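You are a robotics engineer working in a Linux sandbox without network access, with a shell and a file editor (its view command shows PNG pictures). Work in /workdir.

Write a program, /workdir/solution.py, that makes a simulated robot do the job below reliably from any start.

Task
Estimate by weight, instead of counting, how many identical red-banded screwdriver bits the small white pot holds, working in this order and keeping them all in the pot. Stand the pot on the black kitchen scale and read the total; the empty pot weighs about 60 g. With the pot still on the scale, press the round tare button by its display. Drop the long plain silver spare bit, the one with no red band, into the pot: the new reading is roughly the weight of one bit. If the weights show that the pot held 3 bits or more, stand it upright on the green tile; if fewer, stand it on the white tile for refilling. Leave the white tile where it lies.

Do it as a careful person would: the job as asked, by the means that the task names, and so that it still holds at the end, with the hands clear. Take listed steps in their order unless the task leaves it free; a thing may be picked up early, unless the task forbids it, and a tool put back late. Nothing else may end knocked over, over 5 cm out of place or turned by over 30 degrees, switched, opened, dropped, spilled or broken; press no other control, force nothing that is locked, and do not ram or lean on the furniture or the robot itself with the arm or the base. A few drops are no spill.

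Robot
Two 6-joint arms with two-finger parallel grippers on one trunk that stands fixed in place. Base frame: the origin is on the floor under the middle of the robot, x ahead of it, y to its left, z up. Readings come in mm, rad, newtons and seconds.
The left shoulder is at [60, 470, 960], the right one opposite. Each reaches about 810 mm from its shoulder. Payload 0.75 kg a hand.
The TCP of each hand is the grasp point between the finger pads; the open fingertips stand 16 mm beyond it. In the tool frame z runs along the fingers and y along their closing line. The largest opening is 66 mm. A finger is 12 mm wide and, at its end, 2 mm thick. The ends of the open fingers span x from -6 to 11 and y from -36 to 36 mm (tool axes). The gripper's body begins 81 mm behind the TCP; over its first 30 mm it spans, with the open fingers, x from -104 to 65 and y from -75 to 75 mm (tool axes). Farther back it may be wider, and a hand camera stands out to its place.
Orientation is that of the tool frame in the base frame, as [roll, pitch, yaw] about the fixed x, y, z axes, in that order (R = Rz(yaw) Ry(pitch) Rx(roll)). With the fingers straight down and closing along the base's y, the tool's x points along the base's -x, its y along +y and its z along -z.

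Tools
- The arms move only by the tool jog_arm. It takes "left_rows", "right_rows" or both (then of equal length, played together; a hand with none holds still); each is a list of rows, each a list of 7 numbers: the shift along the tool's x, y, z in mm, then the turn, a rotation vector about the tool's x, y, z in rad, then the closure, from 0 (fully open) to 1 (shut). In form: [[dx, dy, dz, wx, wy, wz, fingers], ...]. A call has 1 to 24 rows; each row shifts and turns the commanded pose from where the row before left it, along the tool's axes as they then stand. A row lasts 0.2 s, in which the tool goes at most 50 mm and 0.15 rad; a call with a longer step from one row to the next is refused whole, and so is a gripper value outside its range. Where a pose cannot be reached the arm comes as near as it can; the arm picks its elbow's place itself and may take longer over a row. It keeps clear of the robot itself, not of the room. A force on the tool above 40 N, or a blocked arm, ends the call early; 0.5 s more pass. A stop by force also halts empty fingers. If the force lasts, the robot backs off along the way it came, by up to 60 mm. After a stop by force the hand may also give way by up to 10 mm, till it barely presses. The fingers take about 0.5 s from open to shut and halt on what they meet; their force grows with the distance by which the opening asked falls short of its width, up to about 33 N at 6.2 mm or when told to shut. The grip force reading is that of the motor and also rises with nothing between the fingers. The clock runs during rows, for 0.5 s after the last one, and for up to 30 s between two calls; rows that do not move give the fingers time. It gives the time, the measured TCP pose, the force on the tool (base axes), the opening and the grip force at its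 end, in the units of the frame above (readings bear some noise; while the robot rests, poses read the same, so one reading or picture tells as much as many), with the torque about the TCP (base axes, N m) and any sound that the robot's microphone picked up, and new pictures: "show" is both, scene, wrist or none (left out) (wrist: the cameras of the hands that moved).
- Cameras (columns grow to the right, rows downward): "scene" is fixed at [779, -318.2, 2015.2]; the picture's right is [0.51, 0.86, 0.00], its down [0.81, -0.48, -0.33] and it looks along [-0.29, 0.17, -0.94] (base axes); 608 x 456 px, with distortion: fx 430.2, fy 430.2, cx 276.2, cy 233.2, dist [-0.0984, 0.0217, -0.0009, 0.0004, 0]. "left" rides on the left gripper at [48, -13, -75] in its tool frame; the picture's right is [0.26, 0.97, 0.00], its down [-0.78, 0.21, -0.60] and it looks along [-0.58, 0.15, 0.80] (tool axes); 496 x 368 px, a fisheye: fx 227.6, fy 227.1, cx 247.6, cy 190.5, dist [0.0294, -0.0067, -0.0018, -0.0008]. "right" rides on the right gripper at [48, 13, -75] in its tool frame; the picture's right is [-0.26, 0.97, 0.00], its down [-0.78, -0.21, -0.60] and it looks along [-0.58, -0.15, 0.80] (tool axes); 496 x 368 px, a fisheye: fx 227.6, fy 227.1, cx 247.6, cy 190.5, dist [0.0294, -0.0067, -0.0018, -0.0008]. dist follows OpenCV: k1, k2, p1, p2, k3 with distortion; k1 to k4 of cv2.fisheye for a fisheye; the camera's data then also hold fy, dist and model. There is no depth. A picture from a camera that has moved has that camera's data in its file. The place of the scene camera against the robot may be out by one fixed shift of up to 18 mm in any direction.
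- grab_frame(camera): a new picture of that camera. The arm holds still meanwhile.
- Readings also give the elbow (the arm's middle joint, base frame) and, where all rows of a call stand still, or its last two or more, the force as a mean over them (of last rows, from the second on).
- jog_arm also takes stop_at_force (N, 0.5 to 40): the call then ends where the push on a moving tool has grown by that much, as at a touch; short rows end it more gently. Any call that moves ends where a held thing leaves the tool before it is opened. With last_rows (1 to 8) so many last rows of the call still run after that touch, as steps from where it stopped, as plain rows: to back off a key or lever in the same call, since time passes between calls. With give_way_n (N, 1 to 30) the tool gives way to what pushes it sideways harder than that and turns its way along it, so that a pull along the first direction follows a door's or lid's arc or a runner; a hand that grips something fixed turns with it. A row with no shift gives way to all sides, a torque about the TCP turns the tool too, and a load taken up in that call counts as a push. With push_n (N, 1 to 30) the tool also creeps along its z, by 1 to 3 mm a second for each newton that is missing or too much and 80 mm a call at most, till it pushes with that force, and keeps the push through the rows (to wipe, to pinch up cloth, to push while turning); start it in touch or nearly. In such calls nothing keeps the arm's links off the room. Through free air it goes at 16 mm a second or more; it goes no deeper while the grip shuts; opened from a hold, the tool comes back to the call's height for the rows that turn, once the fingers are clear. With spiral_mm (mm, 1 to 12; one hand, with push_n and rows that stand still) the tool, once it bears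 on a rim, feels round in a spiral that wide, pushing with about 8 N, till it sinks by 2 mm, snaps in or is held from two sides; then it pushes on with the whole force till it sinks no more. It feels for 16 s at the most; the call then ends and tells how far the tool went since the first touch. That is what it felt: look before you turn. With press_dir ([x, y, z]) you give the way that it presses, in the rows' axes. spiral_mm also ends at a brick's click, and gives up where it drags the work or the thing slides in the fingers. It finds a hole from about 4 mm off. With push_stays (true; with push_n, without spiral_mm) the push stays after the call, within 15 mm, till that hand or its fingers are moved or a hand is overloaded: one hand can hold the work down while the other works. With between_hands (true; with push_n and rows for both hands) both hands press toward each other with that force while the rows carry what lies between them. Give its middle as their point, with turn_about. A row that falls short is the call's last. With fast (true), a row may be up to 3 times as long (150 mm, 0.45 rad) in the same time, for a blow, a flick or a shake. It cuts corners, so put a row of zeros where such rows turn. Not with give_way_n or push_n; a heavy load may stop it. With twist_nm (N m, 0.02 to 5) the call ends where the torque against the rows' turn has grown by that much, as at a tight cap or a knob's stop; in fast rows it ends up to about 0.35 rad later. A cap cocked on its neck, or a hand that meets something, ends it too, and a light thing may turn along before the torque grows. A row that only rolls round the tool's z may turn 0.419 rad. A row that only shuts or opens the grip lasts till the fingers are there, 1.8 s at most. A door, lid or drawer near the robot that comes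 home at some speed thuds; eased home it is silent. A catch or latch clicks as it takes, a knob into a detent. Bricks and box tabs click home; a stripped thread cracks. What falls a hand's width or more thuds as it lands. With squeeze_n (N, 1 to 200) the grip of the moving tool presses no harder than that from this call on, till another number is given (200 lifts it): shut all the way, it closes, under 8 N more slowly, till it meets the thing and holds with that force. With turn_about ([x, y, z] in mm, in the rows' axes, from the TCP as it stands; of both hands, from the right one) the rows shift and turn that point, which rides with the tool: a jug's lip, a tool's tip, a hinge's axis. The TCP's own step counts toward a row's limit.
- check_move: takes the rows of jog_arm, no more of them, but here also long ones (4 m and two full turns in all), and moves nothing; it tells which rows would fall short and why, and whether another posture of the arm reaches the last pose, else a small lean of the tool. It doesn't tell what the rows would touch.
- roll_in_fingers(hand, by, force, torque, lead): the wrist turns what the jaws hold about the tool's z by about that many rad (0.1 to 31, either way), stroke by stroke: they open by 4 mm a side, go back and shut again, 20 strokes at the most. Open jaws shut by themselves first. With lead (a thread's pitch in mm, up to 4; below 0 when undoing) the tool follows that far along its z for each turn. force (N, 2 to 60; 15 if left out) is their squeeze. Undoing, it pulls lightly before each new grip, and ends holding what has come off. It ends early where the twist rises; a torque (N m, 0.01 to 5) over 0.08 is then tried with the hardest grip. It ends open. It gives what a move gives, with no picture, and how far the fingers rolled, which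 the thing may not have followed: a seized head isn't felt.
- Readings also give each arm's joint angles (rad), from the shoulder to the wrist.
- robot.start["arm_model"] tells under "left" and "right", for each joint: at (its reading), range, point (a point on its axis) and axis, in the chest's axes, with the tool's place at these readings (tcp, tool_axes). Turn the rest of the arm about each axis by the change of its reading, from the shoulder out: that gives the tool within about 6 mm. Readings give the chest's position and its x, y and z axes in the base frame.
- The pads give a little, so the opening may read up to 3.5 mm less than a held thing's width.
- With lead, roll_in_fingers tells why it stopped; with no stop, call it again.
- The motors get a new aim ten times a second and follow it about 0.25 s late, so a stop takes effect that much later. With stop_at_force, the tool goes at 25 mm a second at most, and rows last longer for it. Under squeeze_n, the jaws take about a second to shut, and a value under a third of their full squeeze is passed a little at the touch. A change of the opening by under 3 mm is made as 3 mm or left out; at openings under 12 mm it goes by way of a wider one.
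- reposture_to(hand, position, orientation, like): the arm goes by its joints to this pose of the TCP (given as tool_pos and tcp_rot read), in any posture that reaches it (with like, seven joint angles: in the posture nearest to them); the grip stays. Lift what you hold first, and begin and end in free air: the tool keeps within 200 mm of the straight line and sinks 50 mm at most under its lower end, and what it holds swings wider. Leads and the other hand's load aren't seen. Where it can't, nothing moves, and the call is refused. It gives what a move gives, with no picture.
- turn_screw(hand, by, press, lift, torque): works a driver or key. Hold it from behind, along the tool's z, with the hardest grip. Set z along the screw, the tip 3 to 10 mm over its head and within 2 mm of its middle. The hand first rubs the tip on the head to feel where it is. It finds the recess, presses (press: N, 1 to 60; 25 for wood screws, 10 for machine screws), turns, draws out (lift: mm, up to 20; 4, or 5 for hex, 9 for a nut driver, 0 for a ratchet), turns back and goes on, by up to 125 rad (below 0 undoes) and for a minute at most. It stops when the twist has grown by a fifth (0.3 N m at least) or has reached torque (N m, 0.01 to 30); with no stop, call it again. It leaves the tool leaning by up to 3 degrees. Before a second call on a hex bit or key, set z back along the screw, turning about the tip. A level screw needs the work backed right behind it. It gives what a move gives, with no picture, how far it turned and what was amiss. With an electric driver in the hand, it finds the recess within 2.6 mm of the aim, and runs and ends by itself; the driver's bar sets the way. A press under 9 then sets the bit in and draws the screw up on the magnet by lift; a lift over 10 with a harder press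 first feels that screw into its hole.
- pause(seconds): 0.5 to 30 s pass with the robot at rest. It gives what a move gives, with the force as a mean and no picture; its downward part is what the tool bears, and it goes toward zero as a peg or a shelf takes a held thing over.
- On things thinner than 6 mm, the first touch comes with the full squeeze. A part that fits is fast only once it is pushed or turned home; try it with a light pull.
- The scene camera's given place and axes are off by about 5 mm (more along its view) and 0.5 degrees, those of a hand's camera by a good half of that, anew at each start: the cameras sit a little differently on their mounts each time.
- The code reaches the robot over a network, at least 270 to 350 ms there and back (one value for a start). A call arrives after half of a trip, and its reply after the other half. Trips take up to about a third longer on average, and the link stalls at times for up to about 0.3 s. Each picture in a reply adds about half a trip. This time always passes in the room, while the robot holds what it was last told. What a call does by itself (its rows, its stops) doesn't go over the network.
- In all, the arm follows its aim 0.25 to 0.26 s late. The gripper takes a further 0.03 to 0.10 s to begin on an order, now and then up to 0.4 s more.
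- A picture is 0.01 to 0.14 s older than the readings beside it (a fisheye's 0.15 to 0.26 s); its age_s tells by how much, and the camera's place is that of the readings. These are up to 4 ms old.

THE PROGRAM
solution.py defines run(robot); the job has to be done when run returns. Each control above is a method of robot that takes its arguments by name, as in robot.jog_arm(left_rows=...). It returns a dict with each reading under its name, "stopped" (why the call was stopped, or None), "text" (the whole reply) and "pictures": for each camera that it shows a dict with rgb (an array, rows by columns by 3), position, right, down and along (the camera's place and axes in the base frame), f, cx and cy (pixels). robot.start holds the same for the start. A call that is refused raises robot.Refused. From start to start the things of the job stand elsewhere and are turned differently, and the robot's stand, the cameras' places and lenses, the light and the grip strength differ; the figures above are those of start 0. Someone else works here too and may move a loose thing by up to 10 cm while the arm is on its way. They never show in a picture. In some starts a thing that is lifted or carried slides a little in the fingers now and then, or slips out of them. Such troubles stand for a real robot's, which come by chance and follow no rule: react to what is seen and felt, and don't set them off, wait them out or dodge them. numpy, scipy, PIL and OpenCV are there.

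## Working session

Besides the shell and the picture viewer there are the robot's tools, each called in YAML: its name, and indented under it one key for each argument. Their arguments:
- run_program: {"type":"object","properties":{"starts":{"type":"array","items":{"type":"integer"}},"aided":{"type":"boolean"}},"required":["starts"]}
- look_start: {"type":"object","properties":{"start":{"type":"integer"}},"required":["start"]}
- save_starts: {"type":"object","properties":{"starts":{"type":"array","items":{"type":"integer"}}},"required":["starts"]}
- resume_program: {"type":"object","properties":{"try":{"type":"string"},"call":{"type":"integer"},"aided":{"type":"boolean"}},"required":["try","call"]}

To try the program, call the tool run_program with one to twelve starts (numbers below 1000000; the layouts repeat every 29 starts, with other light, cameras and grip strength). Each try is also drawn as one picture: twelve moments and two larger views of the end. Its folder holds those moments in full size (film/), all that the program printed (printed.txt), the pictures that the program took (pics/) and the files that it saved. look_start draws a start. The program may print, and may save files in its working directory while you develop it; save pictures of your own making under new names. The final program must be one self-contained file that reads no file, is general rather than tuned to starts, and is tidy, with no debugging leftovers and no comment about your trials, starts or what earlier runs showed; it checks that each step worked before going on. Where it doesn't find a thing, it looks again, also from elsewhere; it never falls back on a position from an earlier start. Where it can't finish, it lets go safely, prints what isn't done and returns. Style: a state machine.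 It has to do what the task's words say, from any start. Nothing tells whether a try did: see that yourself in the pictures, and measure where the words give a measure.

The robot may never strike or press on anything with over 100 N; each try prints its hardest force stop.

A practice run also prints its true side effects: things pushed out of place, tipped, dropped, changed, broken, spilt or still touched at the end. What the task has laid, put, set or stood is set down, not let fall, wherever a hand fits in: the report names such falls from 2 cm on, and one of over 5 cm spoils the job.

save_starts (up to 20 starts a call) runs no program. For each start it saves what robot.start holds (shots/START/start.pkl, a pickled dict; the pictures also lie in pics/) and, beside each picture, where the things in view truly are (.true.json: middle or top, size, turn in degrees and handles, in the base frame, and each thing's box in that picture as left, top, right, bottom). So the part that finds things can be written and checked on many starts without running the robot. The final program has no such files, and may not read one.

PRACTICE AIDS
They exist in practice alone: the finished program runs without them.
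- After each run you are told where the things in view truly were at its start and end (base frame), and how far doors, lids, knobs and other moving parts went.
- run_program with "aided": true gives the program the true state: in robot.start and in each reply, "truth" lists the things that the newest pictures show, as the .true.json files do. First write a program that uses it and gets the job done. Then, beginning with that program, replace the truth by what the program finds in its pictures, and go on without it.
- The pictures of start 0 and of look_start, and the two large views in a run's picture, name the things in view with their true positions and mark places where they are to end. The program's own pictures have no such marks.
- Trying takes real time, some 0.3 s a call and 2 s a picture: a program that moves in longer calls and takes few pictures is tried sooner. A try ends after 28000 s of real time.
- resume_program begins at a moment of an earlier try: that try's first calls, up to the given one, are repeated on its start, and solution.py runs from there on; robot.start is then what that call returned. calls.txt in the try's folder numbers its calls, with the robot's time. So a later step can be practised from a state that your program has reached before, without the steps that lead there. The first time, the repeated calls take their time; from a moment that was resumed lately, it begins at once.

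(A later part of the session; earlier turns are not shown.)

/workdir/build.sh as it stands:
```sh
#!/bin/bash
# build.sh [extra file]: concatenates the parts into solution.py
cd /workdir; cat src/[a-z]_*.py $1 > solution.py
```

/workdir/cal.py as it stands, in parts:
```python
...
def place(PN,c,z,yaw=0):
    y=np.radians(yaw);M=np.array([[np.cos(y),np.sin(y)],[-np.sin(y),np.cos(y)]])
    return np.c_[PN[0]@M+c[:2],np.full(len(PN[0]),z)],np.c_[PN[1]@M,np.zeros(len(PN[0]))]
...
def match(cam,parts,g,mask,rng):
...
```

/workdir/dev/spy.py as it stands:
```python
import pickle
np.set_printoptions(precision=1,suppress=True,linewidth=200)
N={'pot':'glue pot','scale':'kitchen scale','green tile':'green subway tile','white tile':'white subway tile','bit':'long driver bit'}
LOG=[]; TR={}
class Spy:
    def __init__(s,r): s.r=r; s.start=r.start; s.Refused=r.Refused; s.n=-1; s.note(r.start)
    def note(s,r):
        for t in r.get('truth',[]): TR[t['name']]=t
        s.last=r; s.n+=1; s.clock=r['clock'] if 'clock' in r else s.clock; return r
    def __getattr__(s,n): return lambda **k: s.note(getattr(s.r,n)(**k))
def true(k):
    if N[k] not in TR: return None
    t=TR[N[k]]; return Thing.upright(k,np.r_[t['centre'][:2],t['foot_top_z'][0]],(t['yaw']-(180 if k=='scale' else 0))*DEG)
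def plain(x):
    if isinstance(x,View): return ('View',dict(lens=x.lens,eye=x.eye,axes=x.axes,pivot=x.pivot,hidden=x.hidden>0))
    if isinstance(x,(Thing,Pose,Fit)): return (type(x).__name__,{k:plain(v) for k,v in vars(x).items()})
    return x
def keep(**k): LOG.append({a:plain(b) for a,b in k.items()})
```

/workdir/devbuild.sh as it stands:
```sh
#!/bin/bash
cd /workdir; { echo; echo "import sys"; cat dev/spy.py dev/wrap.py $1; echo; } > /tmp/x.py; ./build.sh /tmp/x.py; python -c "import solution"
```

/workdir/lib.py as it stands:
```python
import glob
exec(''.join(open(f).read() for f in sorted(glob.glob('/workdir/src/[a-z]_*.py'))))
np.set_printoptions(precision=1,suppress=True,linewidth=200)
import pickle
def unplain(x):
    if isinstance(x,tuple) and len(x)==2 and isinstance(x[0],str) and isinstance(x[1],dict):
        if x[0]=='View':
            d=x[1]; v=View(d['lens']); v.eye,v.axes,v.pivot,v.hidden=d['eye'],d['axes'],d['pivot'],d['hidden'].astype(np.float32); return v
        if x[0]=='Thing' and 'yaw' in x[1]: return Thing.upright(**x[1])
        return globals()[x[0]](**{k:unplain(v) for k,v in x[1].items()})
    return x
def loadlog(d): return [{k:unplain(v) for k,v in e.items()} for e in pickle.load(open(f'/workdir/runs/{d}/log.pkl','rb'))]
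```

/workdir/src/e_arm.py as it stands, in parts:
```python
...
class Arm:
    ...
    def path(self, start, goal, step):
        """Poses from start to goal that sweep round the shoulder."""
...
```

```bash
cd /workdir && cut -c1-190 runs/043_start16255/detail.txt | sed -n 6,34p; ./devbuild.sh
cat > an10.py <<'E'
from lib import *
import os,sys
rows=[]
for d in sorted(glob.glob('runs/*')):
    if not os.path.exists(d+'/log.pkl') or int(d[5:8])<int(sys.argv[1]): continue
    L=loadlog(d[5:]); prev=None;n=0
    for e in L:
        if e.get('tag')=='grip_pot' and e['true'] is not None: prev=e;n=0
        if e.get('tag')=='bring_pot' and e['true'] is not None and prev is not None:
            rows.append((n,e['view'].eye[1]>0,prev['fit'].thing.place[2]-prev['true'].place[2],e['true'].place[2]-878,e['tilt'] or 0,e['fit'].support,d[5:])); n+=1
for n in (0,1):
    R=np.array([r[:6] for r in rows if r[0]==n],float)
    print(n,len(R),'zerr',np.percentile(R[:,2],[0,5,50,95,100]),'clear',np.percentile(R[:,3],[0,5,25,50,75,95,100]),'tilt',np.percentile(R[:,4],[0,50,75,95,100]),'sup',np.percentile(R[:,5]*100,[0,5,25,50]))
for r in rows:
    if r[4]>7 or r[5]<.45 or r[3]<13: print([float('%.2f'%x) for x in r[:6]],r[6])
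E
```

```text
      #4 r move [ 553.  -108.9 1013.4] err [-0.7  0.5 -0.1] el 1.02 tilt 31 F 22 w 66.0
  FIT 2 take_over scale sup 1.00 0.86 step [11.9  2.  -0.7] cam [-3.  -1.   3.5] true [-1.   1.7  0. ] tilt 0
      #6 r move [ 502.4 -288.4  950.7] err [-0.8 -0.6 -2.2] el 1.52 tilt 10 F 7 w 66.0
  FIT 3 grip_bit bit sup 0.57 0.96 step [2.2 0.  0. ] cam [0. 0. 0.] true [-0.8  2.   1. ] tilt 1
      #8 r move [ 519.7 -284.6  950.3] err [ 0.4 -0.4  2.3] el 1.07 tilt 7 F 23 w 66.0
  FIT 4 grip_bit bit sup 0.68 0.93 step [0.8 0.8 0. ] cam [0. 0. 0.] true [-0.1  2.8  1. ] tilt 1
      #10 r move [ 515.6 -283.3  910.6] err [-0.1 -0.5 -0.7] el 1.20 tilt 7 F 6 w 66.0
  FIT 5 grip_bit bit sup 0.00 0.92 step [-2.   3.2  0. ] cam [0. 0. 0.] true [-54.1 -37.    1. ] tilt 1
[29] the bit is not where it was expected
      #12 r move [ 525.5 -284.9  990. ] err [0.8 0.2 1.4] el 0.91 tilt 7 F 26 w 66.0
      #13 r move [ 300.2 -540.1 1119.9] err [-0.6  0.2 -2.9] el 1.74 tilt 1 F 14 w 66.0
  SEARCH 6 scene bit None [ 561. -246.  859.]
      #15 r move [ 489.3 -294.2 1049.2] err [ 1.  -0.1  0.5] el 1.33 tilt 11 F 18 w 66.0
  SEARCH 7 hand bit [ 559.2 -241.   860. ] [ 561. -246.  859.]
      #17 r move [ 555.8 -242.6  950.7] err [-0.4  0.2 -1.1] el 1.14 tilt 10 F 7 w 66.0
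  FIT 8 grip_bit bit sup 0.33 0.78 step [ 0.8 -0.8  0. ] cam [0. 0. 0.] true [-1.   4.2  1. ] tilt 1
  FIT 9 refresh scale sup 0.98 0.33 step [-0.3  0.1 -0.7] cam [-0.3  0.1 -0.1] true [-1.3  1.8 -0.7] tilt 0
  FIT 10 refresh pot sup 0.98 0.83 step [1.7 0.6 0.2] cam [-0.2  0.6 -0.1] true [-1.7  1.6  0.4] tilt 0
      #21 r move [ 541.4 -289.9  944.1] err [-0.4 -1.5 -0.4] el 1.50 tilt 25 F 6 w 66.0
  FIT 11 grip_bit bit sup 0.42 0.70 step [ 5.2 -0.8  0. ] cam [0. 0. 0.] true [4.2 3.5 1. ] tilt 1
      #23 r move [ 554.1 -275.5  907.8] err [0.8 0.3 1.6] el 1.47 tilt 25 F 16 w 66.0
  FIT 12 grip_bit bit sup 0.43 0.63 step [ 0.2 -0.5  0. ] cam [0. 0. 0.] true [4.5 3.  1. ] tilt 1
      #26 r move [ 560.8 -262.7  886.1] err [ 0.8 -0.4  1.5] el 1.45 tilt 25 F 16 w 22.0
      #27 r lower_to_touch [ 560.8 -262.7  879.1] err [0.9 0.2 2.9] el 1.46 tilt 25 F 16 w 22.3
      #28 r lower_to_touch [ 560.8 -262.7  876.1] err [1.1 0.1 5.9] el 1.46 tilt 25 F 18 w 22.6
      #29 r lower_to_touch [ 560.8 -262.7  873.1] err [ 1.2 -0.1  8.8] el 1.47 tilt 26 F 18 w 22.7
[72] CL press op 13.0 w 13.9 gf 3.5 [ 560.1 -261.3  881.9] Fz 10.2 lean -0.1
[73] CL press op 13.0 w 13.6 gf 2.8 [ 560.  -261.4  881.8] Fz 15.1 lean -0.4
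[75] CL set_opening op 0.0 w 5.9 gf 11.2 [ 560.1 -260.2  882.1] Fz 12.1 lean -0.3
```

run_program:
  starts: [505,544,503,525,30,597,535,516,517,518,519,520]
  aided: true

```text
start 505: the program ran to its end; ended at 252 s after 135 calls; force stops 0; side effects: none; picture: runs/044_start505/film.png
truly, at the start (base frame, mm): glue pot middle [689.0, -262.0, 885.0], turned -107.0 degrees; kitchen scale pan top [620.0, -93.0, 878.0], turned 180.0 degrees; kitchen scale tare button middle [565.0, 11.0, 879.0], slid to -0.0 (shut 0.0, open 2.0); long driver bit middle [523.0, -393.0, 863.0], turned -161.0 degrees; green subway tile middle [655.0, 327.0, 864.0], turned -22.0 degrees; white subway tile middle [656.0, -419.0, 864.0], turned 24.0 degrees; kitchen scale middle [620.0, -75.0, 869.0], turned 180.0 degrees
truly, at the end (base frame, mm): glue pot middle [655.0, 329.0, 893.0], turned -55.0 degrees; kitchen scale pan top [620.0, -93.0, 878.0], turned 180.0 degrees; kitchen scale tare button middle [565.0, 11.0, 879.0], slid to -0.0 (shut 0.0, open 2.0); long driver bit middle [662.0, 345.0, 880.0], turned 153.0 degrees; green subway tile middle [655.0, 327.0, 864.0], turned -22.0 degrees; white subway tile middle [656.0, -419.0, 864.0], turned 24.0 degrees; patched panel middle [620.0, 580.0, 869.0], turned -90.0 degrees
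truly, parts that move: kitchen scale tare button slides from 0 (shut) to 2 (open) mm: -0 at the start, -0 to 1.2 on the way, -0 at the end; trim bench middle drawer slides from 0 (shut) to 360 (open) mm: 0 at the start, 0 to 0 on the way, 0 at the end; trim bench right drawer slides from 0 (shut) to 360 (open) mm: 0 at the start, 0 to 0 on the way, 0 at the end; trim bench left drawer slides from 0 (shut) to 360 (open) mm: 0 at the start, 0 to 0 on the way, 0 at the end
[71] The pot with its bits weighs 126 g.
[162] One bit weighs 11 g, so the pot held about 6 bits.
[246] The pot stands on the green tile.
[252] Done.

start 544: the program ran to its end; ended at 234 s after 134 calls; force stops 0; side effects: none; picture: runs/044_start544/film.png
truly, at the start (base frame, mm): glue pot middle [617.0, -355.0, 885.0], turned 36.0 degrees; kitchen scale pan top [620.0, -138.0, 878.0], turned 180.0 degrees; kitchen scale tare button middle [565.0, -34.0, 879.0], slid to -0.0 (shut 0.0, open 2.0); long driver bit middle [516.0, -395.0, 863.0], turned -102.0 degrees; green subway tile middle [657.0, 188.0, 864.0], turned -178.0 degrees; white subway tile middle [654.0, -510.0, 864.0], turned 119.0 degrees; driver bit middle [607.0, -349.0, 873.0], turned 36.0 degrees; kitchen scale middle [620.0, -120.0, 869.0], turned 180.0 degrees; driver bit middle [613.0, -358.0, 873.0], turned 36.0 degrees; driver bit middle [620.0, -367.0, 873.0], turned 36.0 degrees
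truly, at the end (base frame, mm): glue pot middle [663.0, 185.0, 893.0], turned 85.0 degrees; kitchen scale pan top [620.0, -138.0, 878.0], turned 180.0 degrees; kitchen scale tare button middle [565.0, -34.0, 879.0], slid to -0.0 (shut 0.0, open 2.0); long driver bit middle [668.0, 179.0, 876.0], turned -104.0 degrees; green subway tile middle [657.0, 188.0, 864.0], turned -178.0 degrees; white subway tile middle [654.0, -510.0, 864.0], turned 119.0 degrees; patched panel middle [620.0, 530.0, 869.0], turned -90.0 degrees
truly, parts that move: kitchen scale tare button slides from 0 (shut) to 2 (open) mm: -0 at the start, -0 to 2 on the way, -0 at the end; trim bench middle drawer slides from 0 (shut) to 360 (open) mm: 0 at the start, 0 to 0 on the way, 0 at the end; trim bench right drawer slides from 0 (shut) to 360 (open) mm: 0 at the start, 0 to 0 on the way, 0 at the end; trim bench left drawer slides from 0 (shut) to 360 (open) mm: 0 at the start, 0 to 0 on the way, 0 at the end
[55] The pot with its bits weighs 126 g.
[90] Setback while trying to drop the spare bit into the pot: the bit is not where it was expected.
[146] One bit weighs 11 g, so the pot held about 6 bits.
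[228] The pot stands on the green tile.
[234] Done.

start 503: the program ran to its end; ended at 270 s after 143 calls; force stops 0; side effects: none; picture: runs/044_start503/film.png
truly, at the start (base frame, mm): glue pot middle [680.0, -300.0, 885.0], turned -20.0 degrees; kitchen scale pan top [654.0, -98.0, 878.0], turned 180.0 degrees; kitchen scale tare button middle [599.0, 6.0, 879.0], slid to -0.0 (shut 0.0, open 2.0); long driver bit middle [560.0, -368.0, 863.0], turned -4.0 degrees; green subway tile middle [624.0, 177.0, 864.0], turned 3.0 degrees; white subway tile middle [569.0, -503.0, 864.0], turned 113.0 degrees; driver bit middle [672.0, -309.0, 873.0], turned -20.0 degrees; driver bit middle [676.0, -298.0, 873.0], turned -20.0 degrees; driver bit middle [679.0, -288.0, 873.0], turned -20.0 degrees; kitchen scale middle [654.0, -80.0, 869.0], turned 180.0 degrees
truly, at the end (base frame, mm): glue pot middle [626.0, 176.0, 893.0], turned 12.0 degrees; kitchen scale pan top [654.0, -98.0, 878.0], turned 180.0 degrees; kitchen scale tare button middle [599.0, 6.0, 879.0], slid to -0.0 (shut 0.0, open 2.0); long driver bit middle [627.0, 179.0, 875.0], turned 7.0 degrees; green subway tile middle [624.0, 177.0, 864.0], turned 3.0 degrees; white subway tile middle [569.0, -503.0, 864.0], turned 113.0 degrees; patched panel middle [620.0, 480.0, 869.0], turned -90.0 degrees
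truly, parts that move: kitchen scale tare button slides from 0 (shut) to 2 (open) mm: -0 at the start, -0 to 2 on the way, -0 at the end; trim bench middle drawer slides from 0 (shut) to 360 (open) mm: 0 at the start, 0 to 0 on the way, 0 at the end; trim bench right drawer slides from 0 (shut) to 360 (open) mm: 0 at the start, 0 to 0 on the way, 0 at the end; trim bench left drawer slides from 0 (shut) to 360 (open) mm: 0 at the start, 0 to 0 on the way, 0 at the end
[72] The pot with its bits weighs 126 g.
[170] One bit weighs 11 g, so the pot held about 6 bits.
[263] The pot stands on the green tile.
[270] Done.

start 525: the program ran to its end; ended at 211 s after 106 calls; force stops 0; side effects: none; picture: runs/044_start525/film.png
truly, at the start (base frame, mm): glue pot middle [702.0, -208.0, 885.0], turned -45.0 degrees; kitchen scale pan top [620.0, -41.0, 878.0], turned -180.0 degrees; kitchen scale tare button middle [565.0, 63.0, 879.0], slid to -0.0 (shut 0.0, open 2.0); long driver bit middle [643.0, -292.0, 863.0], turned 156.0 degrees; green subway tile middle [613.0, 195.0, 864.0], turned -138.0 degrees; white subway tile middle [574.0, -504.0, 864.0], turned 30.0 degrees; kitchen scale middle [620.0, -23.0, 869.0], turned -180.0 degrees
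truly, at the end (base frame, mm): glue pot middle [611.0, 199.0, 893.0], turned -6.0 degrees; kitchen scale pan top [620.0, -41.0, 878.0], turned 180.0 degrees; kitchen scale tare button middle [565.0, 63.0, 879.0], slid to -0.0 (shut 0.0, open 2.0); long driver bit middle [605.0, 199.0, 887.0], turned -46.0 degrees; green subway tile middle [613.0, 195.0, 864.0], turned -138.0 degrees; white subway tile middle [574.0, -504.0, 864.0], turned 30.0 degrees; patched panel middle [620.0, 480.0, 869.0], turned -90.0 degrees
truly, parts that move: kitchen scale tare button slides from 0 (shut) to 2 (open) mm: -0 at the start, -0 to 2 on the way, -0 at the end; trim bench middle drawer slides from 0 (shut) to 360 (open) mm: 0 at the start, 0 to 0 on the way, 0 at the end; trim bench right drawer slides from 0 (shut) to 360 (open) mm: 0 at the start, 0 to 0 on the way, 0 at the end; trim bench left drawer slides from 0 (shut) to 360 (open) mm: 0 at the start, 0 to 0 on the way, 0 at the end
[73] The pot with its bits weighs 126 g.
[165] One bit weighs 11 g, so the pot held about 6 bits.
[204] The pot stands on the green tile.
[211] Done.

start 30: the program ran to its end; ended at 292 s after 147 calls; force stops 0; side effects: none; picture: runs/044_start30/film.png
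truly, at the start (base frame, mm): glue pot middle [607.0, -244.0, 885.0], turned 74.0 degrees; kitchen scale pan top [620.0, -54.0, 878.0], turned 180.0 degrees; kitchen scale tare button middle [565.0, 50.0, 879.0], slid to -0.0 (shut 0.0, open 2.0); long driver bit middle [547.0, -345.0, 863.0], turned -147.0 degrees; green subway tile middle [638.0, 149.0, 864.0], turned -164.0 degrees; white subway tile middle [630.0, -460.0, 864.0], turned -8.0 degrees; kitchen scale middle [620.0, -36.0, 869.0], turned 180.0 degrees
truly, at the end (base frame, mm): glue pot middle [641.0, 148.0, 893.0], turned 106.0 degrees; kitchen scale pan top [620.0, -54.0, 878.0], turned 180.0 degrees; kitchen scale tare button middle [565.0, 50.0, 879.0], slid to -0.0 (shut 0.0, open 2.0); long driver bit middle [634.0, 151.0, 881.0], turned -112.0 degrees; green subway tile middle [638.0, 149.0, 864.0], turned -164.0 degrees; white subway tile middle [630.0, -460.0, 864.0], turned -8.0 degrees; patched panel middle [620.0, 630.0, 869.0], turned -90.0 degrees
truly, parts that move: kitchen scale tare button slides from 0 (shut) to 2 (open) mm: -0 at the start, -0 to 2 on the way, -0 at the end; trim bench middle drawer slides from 0 (shut) to 360 (open) mm: 0 at the start, 0 to 0 on the way, 0 at the end; trim bench right drawer slides from 0 (shut) to 360 (open) mm: 0 at the start, 0 to 0 on the way, 0 at the end
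[78] The pot with its bits weighs 126 g.
[179] One bit weighs 11 g, so the pot held about 6 bits.
[190] Setback while trying to stand the pot on its tile: the green tile is not where it was expected.
[285] The pot stands on the green tile.
[292] Done.

start 597: the program ran to its end; ended at 267 s after 138 calls; force stops 0; side effects: none; picture: runs/044_start597/film.png
truly, at the start (base frame, mm): glue pot middle [656.0, -268.0, 885.0], turned -52.0 degrees; kitchen scale pan top [620.0, -85.0, 878.0], turned 180.0 degrees; kitchen scale tare button middle [565.0, 19.0, 879.0], slid to -0.0 (shut 0.0, open 2.0); long driver bit middle [523.0, -419.0, 863.0], turned 137.0 degrees; green subway tile middle [608.0, 210.0, 864.0], turned 151.0 degrees; white subway tile middle [602.0, -608.0, 864.0], turned -179.0 degrees; driver bit middle [644.0, -271.0, 873.0], turned -52.0 degrees; driver bit middle [653.0, -265.0, 873.0], turned -52.0 degrees; kitchen scale middle [620.0, -67.0, 869.0], turned 180.0 degrees; driver bit middle [662.0, -258.0, 873.0], turned -52.0 degrees
truly, at the end (base frame, mm): glue pot middle [611.0, 208.0, 893.0], turned -6.0 degrees; kitchen scale pan top [620.0, -85.0, 878.0], turned 180.0 degrees; kitchen scale tare button middle [565.0, 19.0, 879.0], slid to -0.0 (shut 0.0, open 2.0); long driver bit middle [606.0, 213.0, 887.0], turned -107.0 degrees; green subway tile middle [608.0, 210.0, 864.0], turned 151.0 degrees; white subway tile middle [602.0, -608.0, 864.0], turned -179.0 degrees; patched panel middle [620.0, 430.0, 869.0], turned -90.0 degrees
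truly, parts that move: kitchen scale tare button slides from 0 (shut) to 2 (open) mm: -0 at the start, -0 to 2 on the way, -0 at the end; trim bench middle drawer slides from 0 (shut) to 360 (open) mm: 0 at the start, 0 to 0 on the way, 0 at the end; trim bench right drawer slides from 0 (shut) to 360 (open) mm: 0 at the start, 0 to 0 on the way, 0 at the end; trim bench left drawer slides from 0 (shut) to 360 (open) mm: 0 at the start, 0 to 0 on the way, 0 at the end
[71] The pot with its bits weighs 126 g.
[174] One bit weighs 11 g, so the pot held about 6 bits.
[260] The pot stands on the green tile.
[267] Done.

start 535: the program ran to its end; ended at 262 s after 136 calls; force stops 0; side effects: none; picture: runs/044_start535/film.png
truly, at the start (base frame, mm): glue pot middle [662.0, -247.0, 885.0], turned 133.0 degrees; kitchen scale pan top [620.0, -84.0, 878.0], turned -180.0 degrees; kitchen scale tare button middle [565.0, 20.0, 879.0], slid to -0.0 (shut 0.0, open 2.0); long driver bit middle [525.0, -304.0, 863.0], turned 81.0 degrees; green subway tile middle [637.0, 301.0, 864.0], turned -123.0 degrees; white subway tile middle [564.0, -497.0, 864.0], turned 90.0 degrees; driver bit middle [657.0, -258.0, 873.0], turned 133.0 degrees; driver bit middle [665.0, -250.0, 873.0], turned 133.0 degrees; kitchen scale middle [620.0, -66.0, 869.0], turned -180.0 degrees; driver bit middle [673.0, -243.0, 873.0], turned 133.0 degrees
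truly, at the end (base frame, mm): glue pot middle [639.0, 302.0, 893.0], turned -175.0 degrees; kitchen scale pan top [620.0, -84.0, 878.0], turned 180.0 degrees; kitchen scale tare button middle [565.0, 20.0, 879.0], slid to -0.0 (shut 0.0, open 2.0); long driver bit middle [634.0, 297.0, 887.0], turned 73.0 degrees; green subway tile middle [637.0, 301.0, 864.0], turned -123.0 degrees; white subway tile middle [564.0, -497.0, 864.0], turned 90.0 degrees; patched panel middle [620.0, 530.0, 869.0], turned -90.0 degrees
truly, parts that move: kitchen scale tare button slides from 0 (shut) to 2 (open) mm: -0 at the start, -0 to 2 on the way, -0 at the end; trim bench middle drawer slides from 0 (shut) to 360 (open) mm: 0 at the start, 0 to 0 on the way, 0 at the end; trim bench right drawer slides from 0 (shut) to 360 (open) mm: 0 at the start, 0 to 0 on the way, 0 at the end; trim bench left drawer slides from 0 (shut) to 360 (open) mm: 0 at the start, 0 to 0 on the way, 0 at the end
[71] The pot with its bits weighs 126 g.
[170] One bit weighs 11 g, so the pot held about 6 bits.
[255] The pot stands on the green tile.
[262] Done.

start 516: the program ran to its end; ended at 213 s after 124 calls; force stops 0; side effects: none; picture: runs/044_start516/film.png
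truly, at the start (base frame, mm): glue pot middle [653.0, -329.0, 885.0], turned -17.0 degrees; kitchen scale pan top [620.0, -160.0, 878.0], turned 180.0 degrees; kitchen scale tare button middle [565.0, -56.0, 879.0], slid to -0.0 (shut 0.0, open 2.0); long driver bit middle [568.0, -426.0, 863.0], turned 23.0 degrees; green subway tile middle [589.0, 204.0, 864.0], turned -52.0 degrees; white subway tile middle [723.0, -604.0, 864.0], turned -89.0 degrees; patched panel middle [620.0, 480.0, 869.0], turned -90.0 degrees; driver bit middle [645.0, -338.0, 873.0], turned -17.0 degrees; driver bit middle [649.0, -328.0, 873.0], turned -17.0 degrees; driver bit middle [652.0, -317.0, 873.0], turned -17.0 degrees; kitchen scale middle [620.0, -142.0, 869.0], turned 180.0 degrees
truly, at the end (base frame, mm): glue pot middle [590.0, 200.0, 893.0], turned 29.0 degrees; kitchen scale pan top [620.0, -160.0, 878.0], turned 180.0 degrees; kitchen scale tare button middle [565.0, -56.0, 879.0], slid to -0.0 (shut 0.0, open 2.0); long driver bit middle [590.0, 202.0, 887.0], turned 66.0 degrees; green subway tile middle [589.0, 204.0, 864.0], turned -52.0 degrees; white subway tile middle [723.0, -604.0, 864.0], turned -89.0 degrees; patched panel middle [620.0, 480.0, 869.0], turned -90.0 degrees
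truly, parts that move: kitchen scale tare button slides from 0 (shut) to 2 (open) mm: -0 at the start, -0 to 2 on the way, -0 at the end; trim bench middle drawer slides from 0 (shut) to 360 (open) mm: 0 at the start, 0 to 0 on the way, 0 at the end; trim bench right drawer slides from 0 (shut) to 360 (open) mm: 0 at the start, 0 to 0 on the way, 0 at the end; trim bench left drawer slides from 0 (shut) to 360 (open) mm: 0 at the start, 0 to 0 on the way, 0 at the end
[55] The pot with its bits weighs 126 g.
[124] One bit weighs 11 g, so the pot held about 6 bits.
[207] The pot stands on the green tile.
[213] Done.

start 517: the program ran to its end; ended at 240 s after 131 calls; force stops 0; side effects: none; picture: runs/044_start517/film.png
truly, at the start (base frame, mm): glue pot middle [619.0, -381.0, 885.0], turned -90.0 degrees; kitchen scale pan top [620.0, -204.0, 878.0], turned 180.0 degrees; long driver bit middle [538.0, -460.0, 863.0], turned -123.0 degrees; green subway tile middle [611.0, 193.0, 864.0], turned -169.0 degrees; white subway tile middle [670.0, -530.0, 864.0], turned -33.0 degrees; driver bit middle [608.0, -377.0, 873.0], turned -90.0 degrees; driver bit middle [619.0, -377.0, 873.0], turned -90.0 degrees; kitchen scale middle [620.0, -186.0, 869.0], turned 180.0 degrees; driver bit middle [630.0, -377.0, 873.0], turned -90.0 degrees
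truly, at the end (base frame, mm): glue pot middle [615.0, 189.0, 893.0], turned -35.0 degrees; kitchen scale pan top [620.0, -204.0, 878.0], turned 180.0 degrees; kitchen scale tare button middle [565.0, -100.0, 879.0], slid to -0.0 (shut 0.0, open 2.0); long driver bit middle [607.0, 186.0, 887.0], turned -125.0 degrees; green subway tile middle [611.0, 193.0, 864.0], turned -169.0 degrees; white subway tile middle [670.0, -530.0, 864.0], turned -33.0 degrees; patched panel middle [620.0, 480.0, 869.0], turned -90.0 degrees
truly, parts that move: trim bench middle drawer slides from 0 (shut) to 360 (open) mm: 0 at the start, 0 to 0 on the way, 0 at the end; trim bench right drawer slides from 0 (shut) to 360 (open) mm: 0 at the start, 0 to 0 on the way, 0 at the end; kitchen scale tare button slides from 0 (shut) to 2 (open) mm: -0 at the start, -0 to 2 on the way, -0 at the end; trim bench left drawer slides from 0 (shut) to 360 (open) mm: 0 at the start, 0 to 0 on the way, 0 at the end
[64] The pot with its bits weighs 126 g.
[145] One bit weighs 11 g, so the pot held about 6 bits.
[233] The pot stands on the green tile.
[240] Done.

start 518: the program ran to its end; ended at 294 s after 152 calls; force stops 0; side effects: none; picture: runs/044_start518/film.png
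truly, at the start (base frame, mm): glue pot middle [658.0, -293.0, 885.0], turned -123.0 degrees; kitchen scale pan top [620.0, -74.0, 878.0], turned -180.0 degrees; kitchen scale tare button middle [565.0, 30.0, 879.0], slid to -0.0 (shut 0.0, open 2.0); long driver bit middle [540.0, -340.0, 863.0], turned -78.0 degrees; green subway tile middle [602.0, 209.0, 864.0], turned -174.0 degrees; white subway tile middle [611.0, -599.0, 864.0], turned -111.0 degrees; driver bit middle [651.0, -283.0, 873.0], turned -123.0 degrees; driver bit middle [660.0, -289.0, 873.0], turned -123.0 degrees; driver bit middle [670.0, -295.0, 873.0], turned -123.0 degrees; kitchen scale middle [620.0, -56.0, 869.0], turned -180.0 degrees
truly, at the end (base frame, mm): glue pot middle [603.0, 206.0, 893.0], turned -90.0 degrees; kitchen scale pan top [620.0, -74.0, 878.0], turned 180.0 degrees; kitchen scale tare button middle [565.0, 30.0, 879.0], slid to -0.0 (shut 0.0, open 2.0); long driver bit middle [617.0, 197.0, 879.0], turned -122.0 degrees; green subway tile middle [602.0, 209.0, 864.0], turned -174.0 degrees; white subway tile middle [611.0, -599.0, 864.0], turned -111.0 degrees; patched panel middle [620.0, 430.0, 869.0], turned -90.0 degrees
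truly, parts that move: kitchen scale tare button slides from 0 (shut) to 2 (open) mm: -0 at the start, -0 to 2 on the way, -0 at the end; trim bench middle drawer slides from 0 (shut) to 360 (open) mm: 0 at the start, 0 to 0 on the way, 0 at the end; trim bench right drawer slides from 0 (shut) to 360 (open) mm: 0 at the start, 0 to 0 on the way, 0 at the end; trim bench left drawer slides from 0 (shut) to 360 (open) mm: 0 at the start, 0 to 0 on the way, 0 at the end
[74] The pot with its bits weighs 126 g.
[123] Setback while trying to drop the spare bit into the pot: the bit is not where it was expected.
[202] One bit weighs 11 g, so the pot held about 6 bits.
[287] The pot stands on the green tile.
[294] Done.

start 519: the program ran to its end; ended at 267 s after 140 calls; force stops 0; side effects: none; picture: runs/044_start519/film.png
truly, at the start (base frame, mm): glue pot middle [725.0, -239.0, 885.0], turned 76.0 degrees; kitchen scale pan top [620.0, -81.0, 878.0], turned 180.0 degrees; kitchen scale tare button middle [565.0, 23.0, 879.0], slid to -0.0 (shut 0.0, open 2.0); long driver bit middle [593.0, -293.0, 863.0], turned -134.0 degrees; green subway tile middle [685.0, 153.0, 864.0], turned -1.0 degrees; white subway tile middle [562.0, -403.0, 864.0], turned -178.0 degrees; kitchen scale middle [620.0, -63.0, 869.0], turned 180.0 degrees
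truly, at the end (base frame, mm): glue pot middle [687.0, 153.0, 893.0], turned 125.0 degrees; kitchen scale pan top [620.0, -81.0, 878.0], turned 180.0 degrees; kitchen scale tare button middle [565.0, 23.0, 879.0], slid to -0.0 (shut 0.0, open 2.0); long driver bit middle [679.0, 151.0, 887.0], turned -128.0 degrees; green subway tile middle [685.0, 153.0, 864.0], turned -1.0 degrees; white subway tile middle [562.0, -403.0, 864.0], turned -178.0 degrees; patched panel middle [620.0, 430.0, 869.0], turned -90.0 degrees
truly, parts that move: kitchen scale tare button slides from 0 (shut) to 2 (open) mm: -0 at the start, -0 to 2 on the way, -0 at the end; trim bench middle drawer slides from 0 (shut) to 360 (open) mm: 0 at the start, 0 to 0 on the way, 0 at the end; trim bench right drawer slides from 0 (shut) to 360 (open) mm: 0 at the start, 0 to 0 on the way, 0 at the end; trim bench left drawer slides from 0 (shut) to 360 (open) mm: 0 at the start, 0 to 0 on the way, 0 at the end
[79] The pot with its bits weighs 126 g.
[175] One bit weighs 11 g, so the pot held about 6 bits.
[260] The pot stands on the green tile.
[267] Done.

start 520: the program ran to its end; ended at 233 s after 130 calls; force stops 0; side effects: none; picture: runs/044_start520/film.png
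truly, at the start (base frame, mm): glue pot middle [646.0, -300.0, 885.0], turned -76.0 degrees; kitchen scale pan top [620.0, -146.0, 878.0], turned 180.0 degrees; kitchen scale tare button middle [565.0, -42.0, 879.0], slid to -0.0 (shut 0.0, open 2.0); long driver bit middle [521.0, -320.0, 863.0], turned -24.0 degrees; green subway tile middle [536.0, 248.0, 864.0], turned 95.0 degrees; white subway tile middle [596.0, -530.0, 864.0], turned -30.0 degrees; patched panel middle [620.0, 530.0, 869.0], turned -90.0 degrees
truly, at the end (base frame, mm): glue pot middle [535.0, 248.0, 893.0], turned -28.0 degrees; kitchen scale pan top [620.0, -146.0, 878.0], turned 180.0 degrees; kitchen scale tare button middle [565.0, -42.0, 879.0], slid to -0.0 (shut 0.0, open 2.0); long driver bit middle [531.0, 242.0, 887.0], turned 40.0 degrees; green subway tile middle [536.0, 248.0, 864.0], turned 95.0 degrees; white subway tile middle [596.0, -530.0, 864.0], turned -30.0 degrees; patched panel middle [620.0, 530.0, 869.0], turned -90.0 degrees; driver bit middle [530.0, 256.0, 881.0], turned -39.0 degrees; driver bit middle [526.0, 247.0, 881.0], turned -35.0 degrees; driver bit middle [523.0, 238.0, 881.0], turned -34.0 degrees
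truly, parts that move: kitchen scale tare button slides from 0 (shut) to 2 (open) mm: -0 at the start, -0 to 2 on the way, -0 at the end; trim bench middle drawer slides from 0 (shut) to 360 (open) mm: 0 at the start, 0 to 0 on the way, 0 at the end; trim bench right drawer slides from 0 (shut) to 360 (open) mm: 0 at the start, 0 to 0 on the way, 0 at the end; trim bench left drawer slides from 0 (shut) to 360 (open) mm: 0 at the start, 0 to 0 on the way, 0 at the end
[55] The pot with its bits weighs 126 g.
[128] One bit weighs 11 g, so the pot held about 6 bits.
[134] Setback while trying to stand the pot on its tile: the green tile is not where it was expected.
[226] The pot stands on the green tile.
[232] Done.
```

```bash
cd /workdir && python an10.py 44; grep -A9 "press_button scale" runs/044_start505/detail.txt | cut -c1-170; grep -h -B3 "not where" runs/044_start{544,518,520}/detail.txt | cut -c1-170
cat > an11.py <<'E'
from lib import *
import os,sys,re,collections
S=collections.defaultdict(list); O=[]
for d in sorted(glob.glob('runs/*')):
    if not os.path.exists(d+'/detail.txt') or int(d[5:8])<int(sys.argv[1]): continue
    for l in open(d+'/detail.txt'):
        m=re.match(r'  FIT (\d+) (\w+) ([a-z ]+) sup (\S+) (\S+)',l)
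        if m: S[m[2],m[3]].append((float(m[4]),float(m[5]),d[5:]+'#'+m[1]))
        m=re.match(r'  OCR (\S+) (\S+) (\d+)',l)
        if m: O.append((float(m[1]),float(m[2]),int(m[3]),d[5:]))
for k,v in S.items(): v.sort(); print(k,len(v),'med %.2f'%v[len(v)//2][0],v[:3])
print(len(O),sorted(O)[:5],sorted(O,key=lambda o:o[1])[:5],collections.Counter(o[2] for o in O))
E
python an11.py 44
```

```text
0 35 zerr [-6.9 -6.  -0.6  7.5  9.4] clear [21.  21.7 23.  24.  25.5 28.3 29. ] tilt [0. 2. 4. 5. 6.] sup [66.5 70.7 76.3 80.2]
1 35 zerr [-6.9 -6.  -0.6  7.5  9.4] clear [16.  17.  20.  23.  24.  26.3 29. ] tilt [0.  2.  2.  2.6 5. ] sup [50.9 59.9 68.2 76.6]
  FIT 14 press_button scale sup 0.84 0.65 step [-0.4  2.7 -0.1] cam [ 0.5  0.2 -0.1] true [-2.9 -6.4 -4.3] tilt 0
      #40 l move [559.   10.1 913.7] err [-1.1 -1.3  0.6] el 0.83 tilt 37 F 28 w 0.0
      #41 l move [559.   10.1 900.7] err [-1.8 -0.2 -3.3] el 0.87 tilt 37 F 7 w 0.0
      #42 l lower_to_touch [559.   10.1 894.7] err [ 1.3 -1.   1. ] el 0.85 tilt 37 F 27 w 0.0
NOTE ['heard: click']
      #43 l lower_to_touch [559.   10.1 891.7] err [0.7 0.4 3.7] el 0.88 tilt 38 F 21 w 0.0
NOTE ['heard: click']
      #44 l lower_to_touch [559.   10.1 888.7] err [ 3.  -1.1  5.7] el 0.86 tilt 38 F 27 w 0.0
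      #45 l move [532.5  34.7 939.6] err [-1.8  0.2 -0.1] el 1.09 tilt 37 F 26 w 0.0
      #46 l move [588.9  29.8 934.5] err [ 1.5  2.8 -0. ] el 0.88 tilt 43 F 27 w 65.9
  FIT 17 grip_bit bit sup 0.55 0.94 step [ 0.8 -0.8  0. ] cam [0. 0. 0.] true [0.7 0.5 1. ] tilt 1
      #49 r move [ 523.6 -392.2  910.6] err [ 0.8 -1.3 -0.4] el 1.35 tilt 7 F 6 w 65.7
  FIT 18 grip_bit bit sup -0.00 0.93 step [-7.2  2.5  0. ] cam [0. 0. 0.] true [-68.5 -17.    1. ] tilt 1
[90] Setback while trying to drop the spare bit into the pot: the bit is not where it was expected.
--
  FIT 20 grip_bit bit sup 0.36 0.95 step [ 1.5 -1.5  0. ] cam [0. 0. 0.] true [ 2.4 -2.7  1. ] tilt 1
      #60 r move [ 541.7 -339.   911. ] err [-0.2  1.5 -0.7] el 1.20 tilt 0 F 9 w 65.9
  FIT 21 grip_bit bit sup -0.02 0.94 step [1.  1.8 0. ] cam [0. 0. 0.] true [-28.6 -85.    1. ] tilt 1
[123] Setback while trying to drop the spare bit into the pot: the bit is not where it was expected.
--
[128] One bit weighs 11 g, so the pot held about 6 bits.
      #72 r move [ 537.1 -492.6 1000.4] err [-1.  -1.  -2.5] el 1.77 tilt 31 F 17 w 65.7
  FIT 22 carry_pot green tile sup 1.00 0.99 step [0.  4.4 1.4] cam [-0.2  0.3 -0.1] true [  58.1 -773.6    1.8] tilt 0
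[134] Setback while trying to stand the pot on its tile: the green tile is not where it was expected.
('take_over', 'scale') 24 med 0.99 [(0.89, 0.93, '044_start544#34'), (0.93, 0.89, '044_start525#2'), (0.93, 0.96, '044_start517#33')]
('grip_pot', 'pot') 110 med 0.92 [(0.67, 1.0, '044_start505#34'), (0.69, 0.78, '044_start518#32'), (0.69, 0.78, '044_start544#38')]
('bring_pot', 'pot') 70 med 0.78 [(0.51, 0.55, '044_start535#37'), (0.53, 0.55, '044_start519#42'), (0.63, 0.59, '044_start503#7')]
('carry_pot', 'scale') 23 med 0.99 [(0.9, 0.49, '044_start503#30'), (0.93, 0.36, '044_start520#29'), (0.94, 0.35, '044_start525#8')]
('carry_pot', 'pot') 49 med 0.78 [(0.62, 1.0, '044_start505#42'), (0.65, 1.0, '044_start505#43'), (0.67, 1.0, '044_start519#44')]
('refresh', 'scale') 23 med 0.99 [(0.85, 0.57, '044_start517#32'), (0.86, 0.4, '044_start30#34'), (0.94, 0.54, '044_start525#10')]
('read_scale', 'scale') 89 med 0.95 [(0.85, 0.84, '044_start30#25'), (0.87, 0.74, '044_start505#16'), (0.88, 0.83, '044_start30#18')]
('press_button', 'scale') 12 med 0.91 [(0.84, 0.65, '044_start505#14'), (0.85, 0.67, '044_start30#15'), (0.86, 0.64, '044_start519#16')]
('grip_bit', 'bit') 42 med 0.44 [(-0.02, 0.94, '044_start518#21'), (-0.0, 0.93, '044_start544#18'), (0.31, 0.95, '044_start518#25')]
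('drop_bit', 'pot') 13 med 0.91 [(0.78, 0.78, '044_start525#20'), (0.83, 0.79, '044_start525#21'), (0.84, 0.78, '044_start30#22')]
('carry_pot', 'green tile') 26 med 1.00 [(0.86, 0.65, '044_start520#39'), (0.95, 0.34, '044_start525#30'), (0.99, 0.3, '044_start517#40')]
('refresh', 'green tile') 12 med 1.00 [(0.71, 0.66, '044_start520#42'), (0.97, 0.6, '044_start525#33'), (0.98, 0.48, '044_start30#44')]
('refresh', 'white tile') 2 med 1.00 [(0.99, 1.0, '044_start503#18'), (1.0, 0.85, '044_start505#18')]
89 [(0.7, 1.18, 123, '044_start518'), (0.78, 0.98, 11, '044_start503'), (0.78, 1.05, 116, '044_start517'), (0.81, 1.3, 126, '044_start519'), (0.83, 1.4, 11, '044_start517')] [(0.91, 0.93, 6, '044_start518'), (0.78, 0.98, 11, '044_start503'), (0.84, 1.03, 71, '044_start30'), (0.78, 1.05, 116, '044_start517'), (0.87, 1.06, 176, '044_start30')] Counter({11: 30, 0: 27, 126: 25, 176: 1, 71: 1, 116: 1, 123: 1, 6: 1, 3: 1, 17: 1})
```

```bash
cd /workdir && ls && cat build.sh devbuild.sh && wc -l src/*.py
```

```text
__pycache__
an1.py
an10.py
an11.py
an2.py
an3.py
an4.py
an5.py
an6.py
an7.py
an8.py
an9.py
build.sh
cal.pkl
cal.py
cal2.py
dev
devbuild.sh
ed.py
fing.py
fing2.py
fuzz.py
geo.py
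glyph.pkl
gs.pkl
kin.py
lib.py
mock.py
mont.py
ocr1.py
ocr2.py
ocr3.py
pic.py
pics
runs
shots
show.py
solution.py
src
start0
t1.py
t10.py
t11.py
t12.py
t13.py
t14.py
t15.py
t16.py
t17.py
t18.py
t19.py
t2.py
t20.py
t21.py
t3.py
t4.py
t5.py
t6.py
t7.py
t8.py
t9.py
t_bit.py
t_bit2.py
t_bit3.py
t_edge.py
t_green.py
t_grip.py
t_ocr.py
t_pot.py
t_scale.py
t_scene.py
tab.py
#!/bin/bash
# build.sh [extra file]: concatenates the parts into solution.py
cd /workdir; cat src/[a-z]_*.py $1 > solution.py
#!/bin/bash
cd /workdir; { echo; echo "import sys"; cat dev/spy.py dev/wrap.py $1; echo; } > /tmp/x.py; ./build.sh /tmp/x.py; python -c "import solution"
  135 src/a_head.py
  227 src/b_view.py
  189 src/c_search.py
   75 src/d_display.py
  286 src/e_arm.py
  231 src/f_plan.py
  511 src/g_job.py
 1654 total
```

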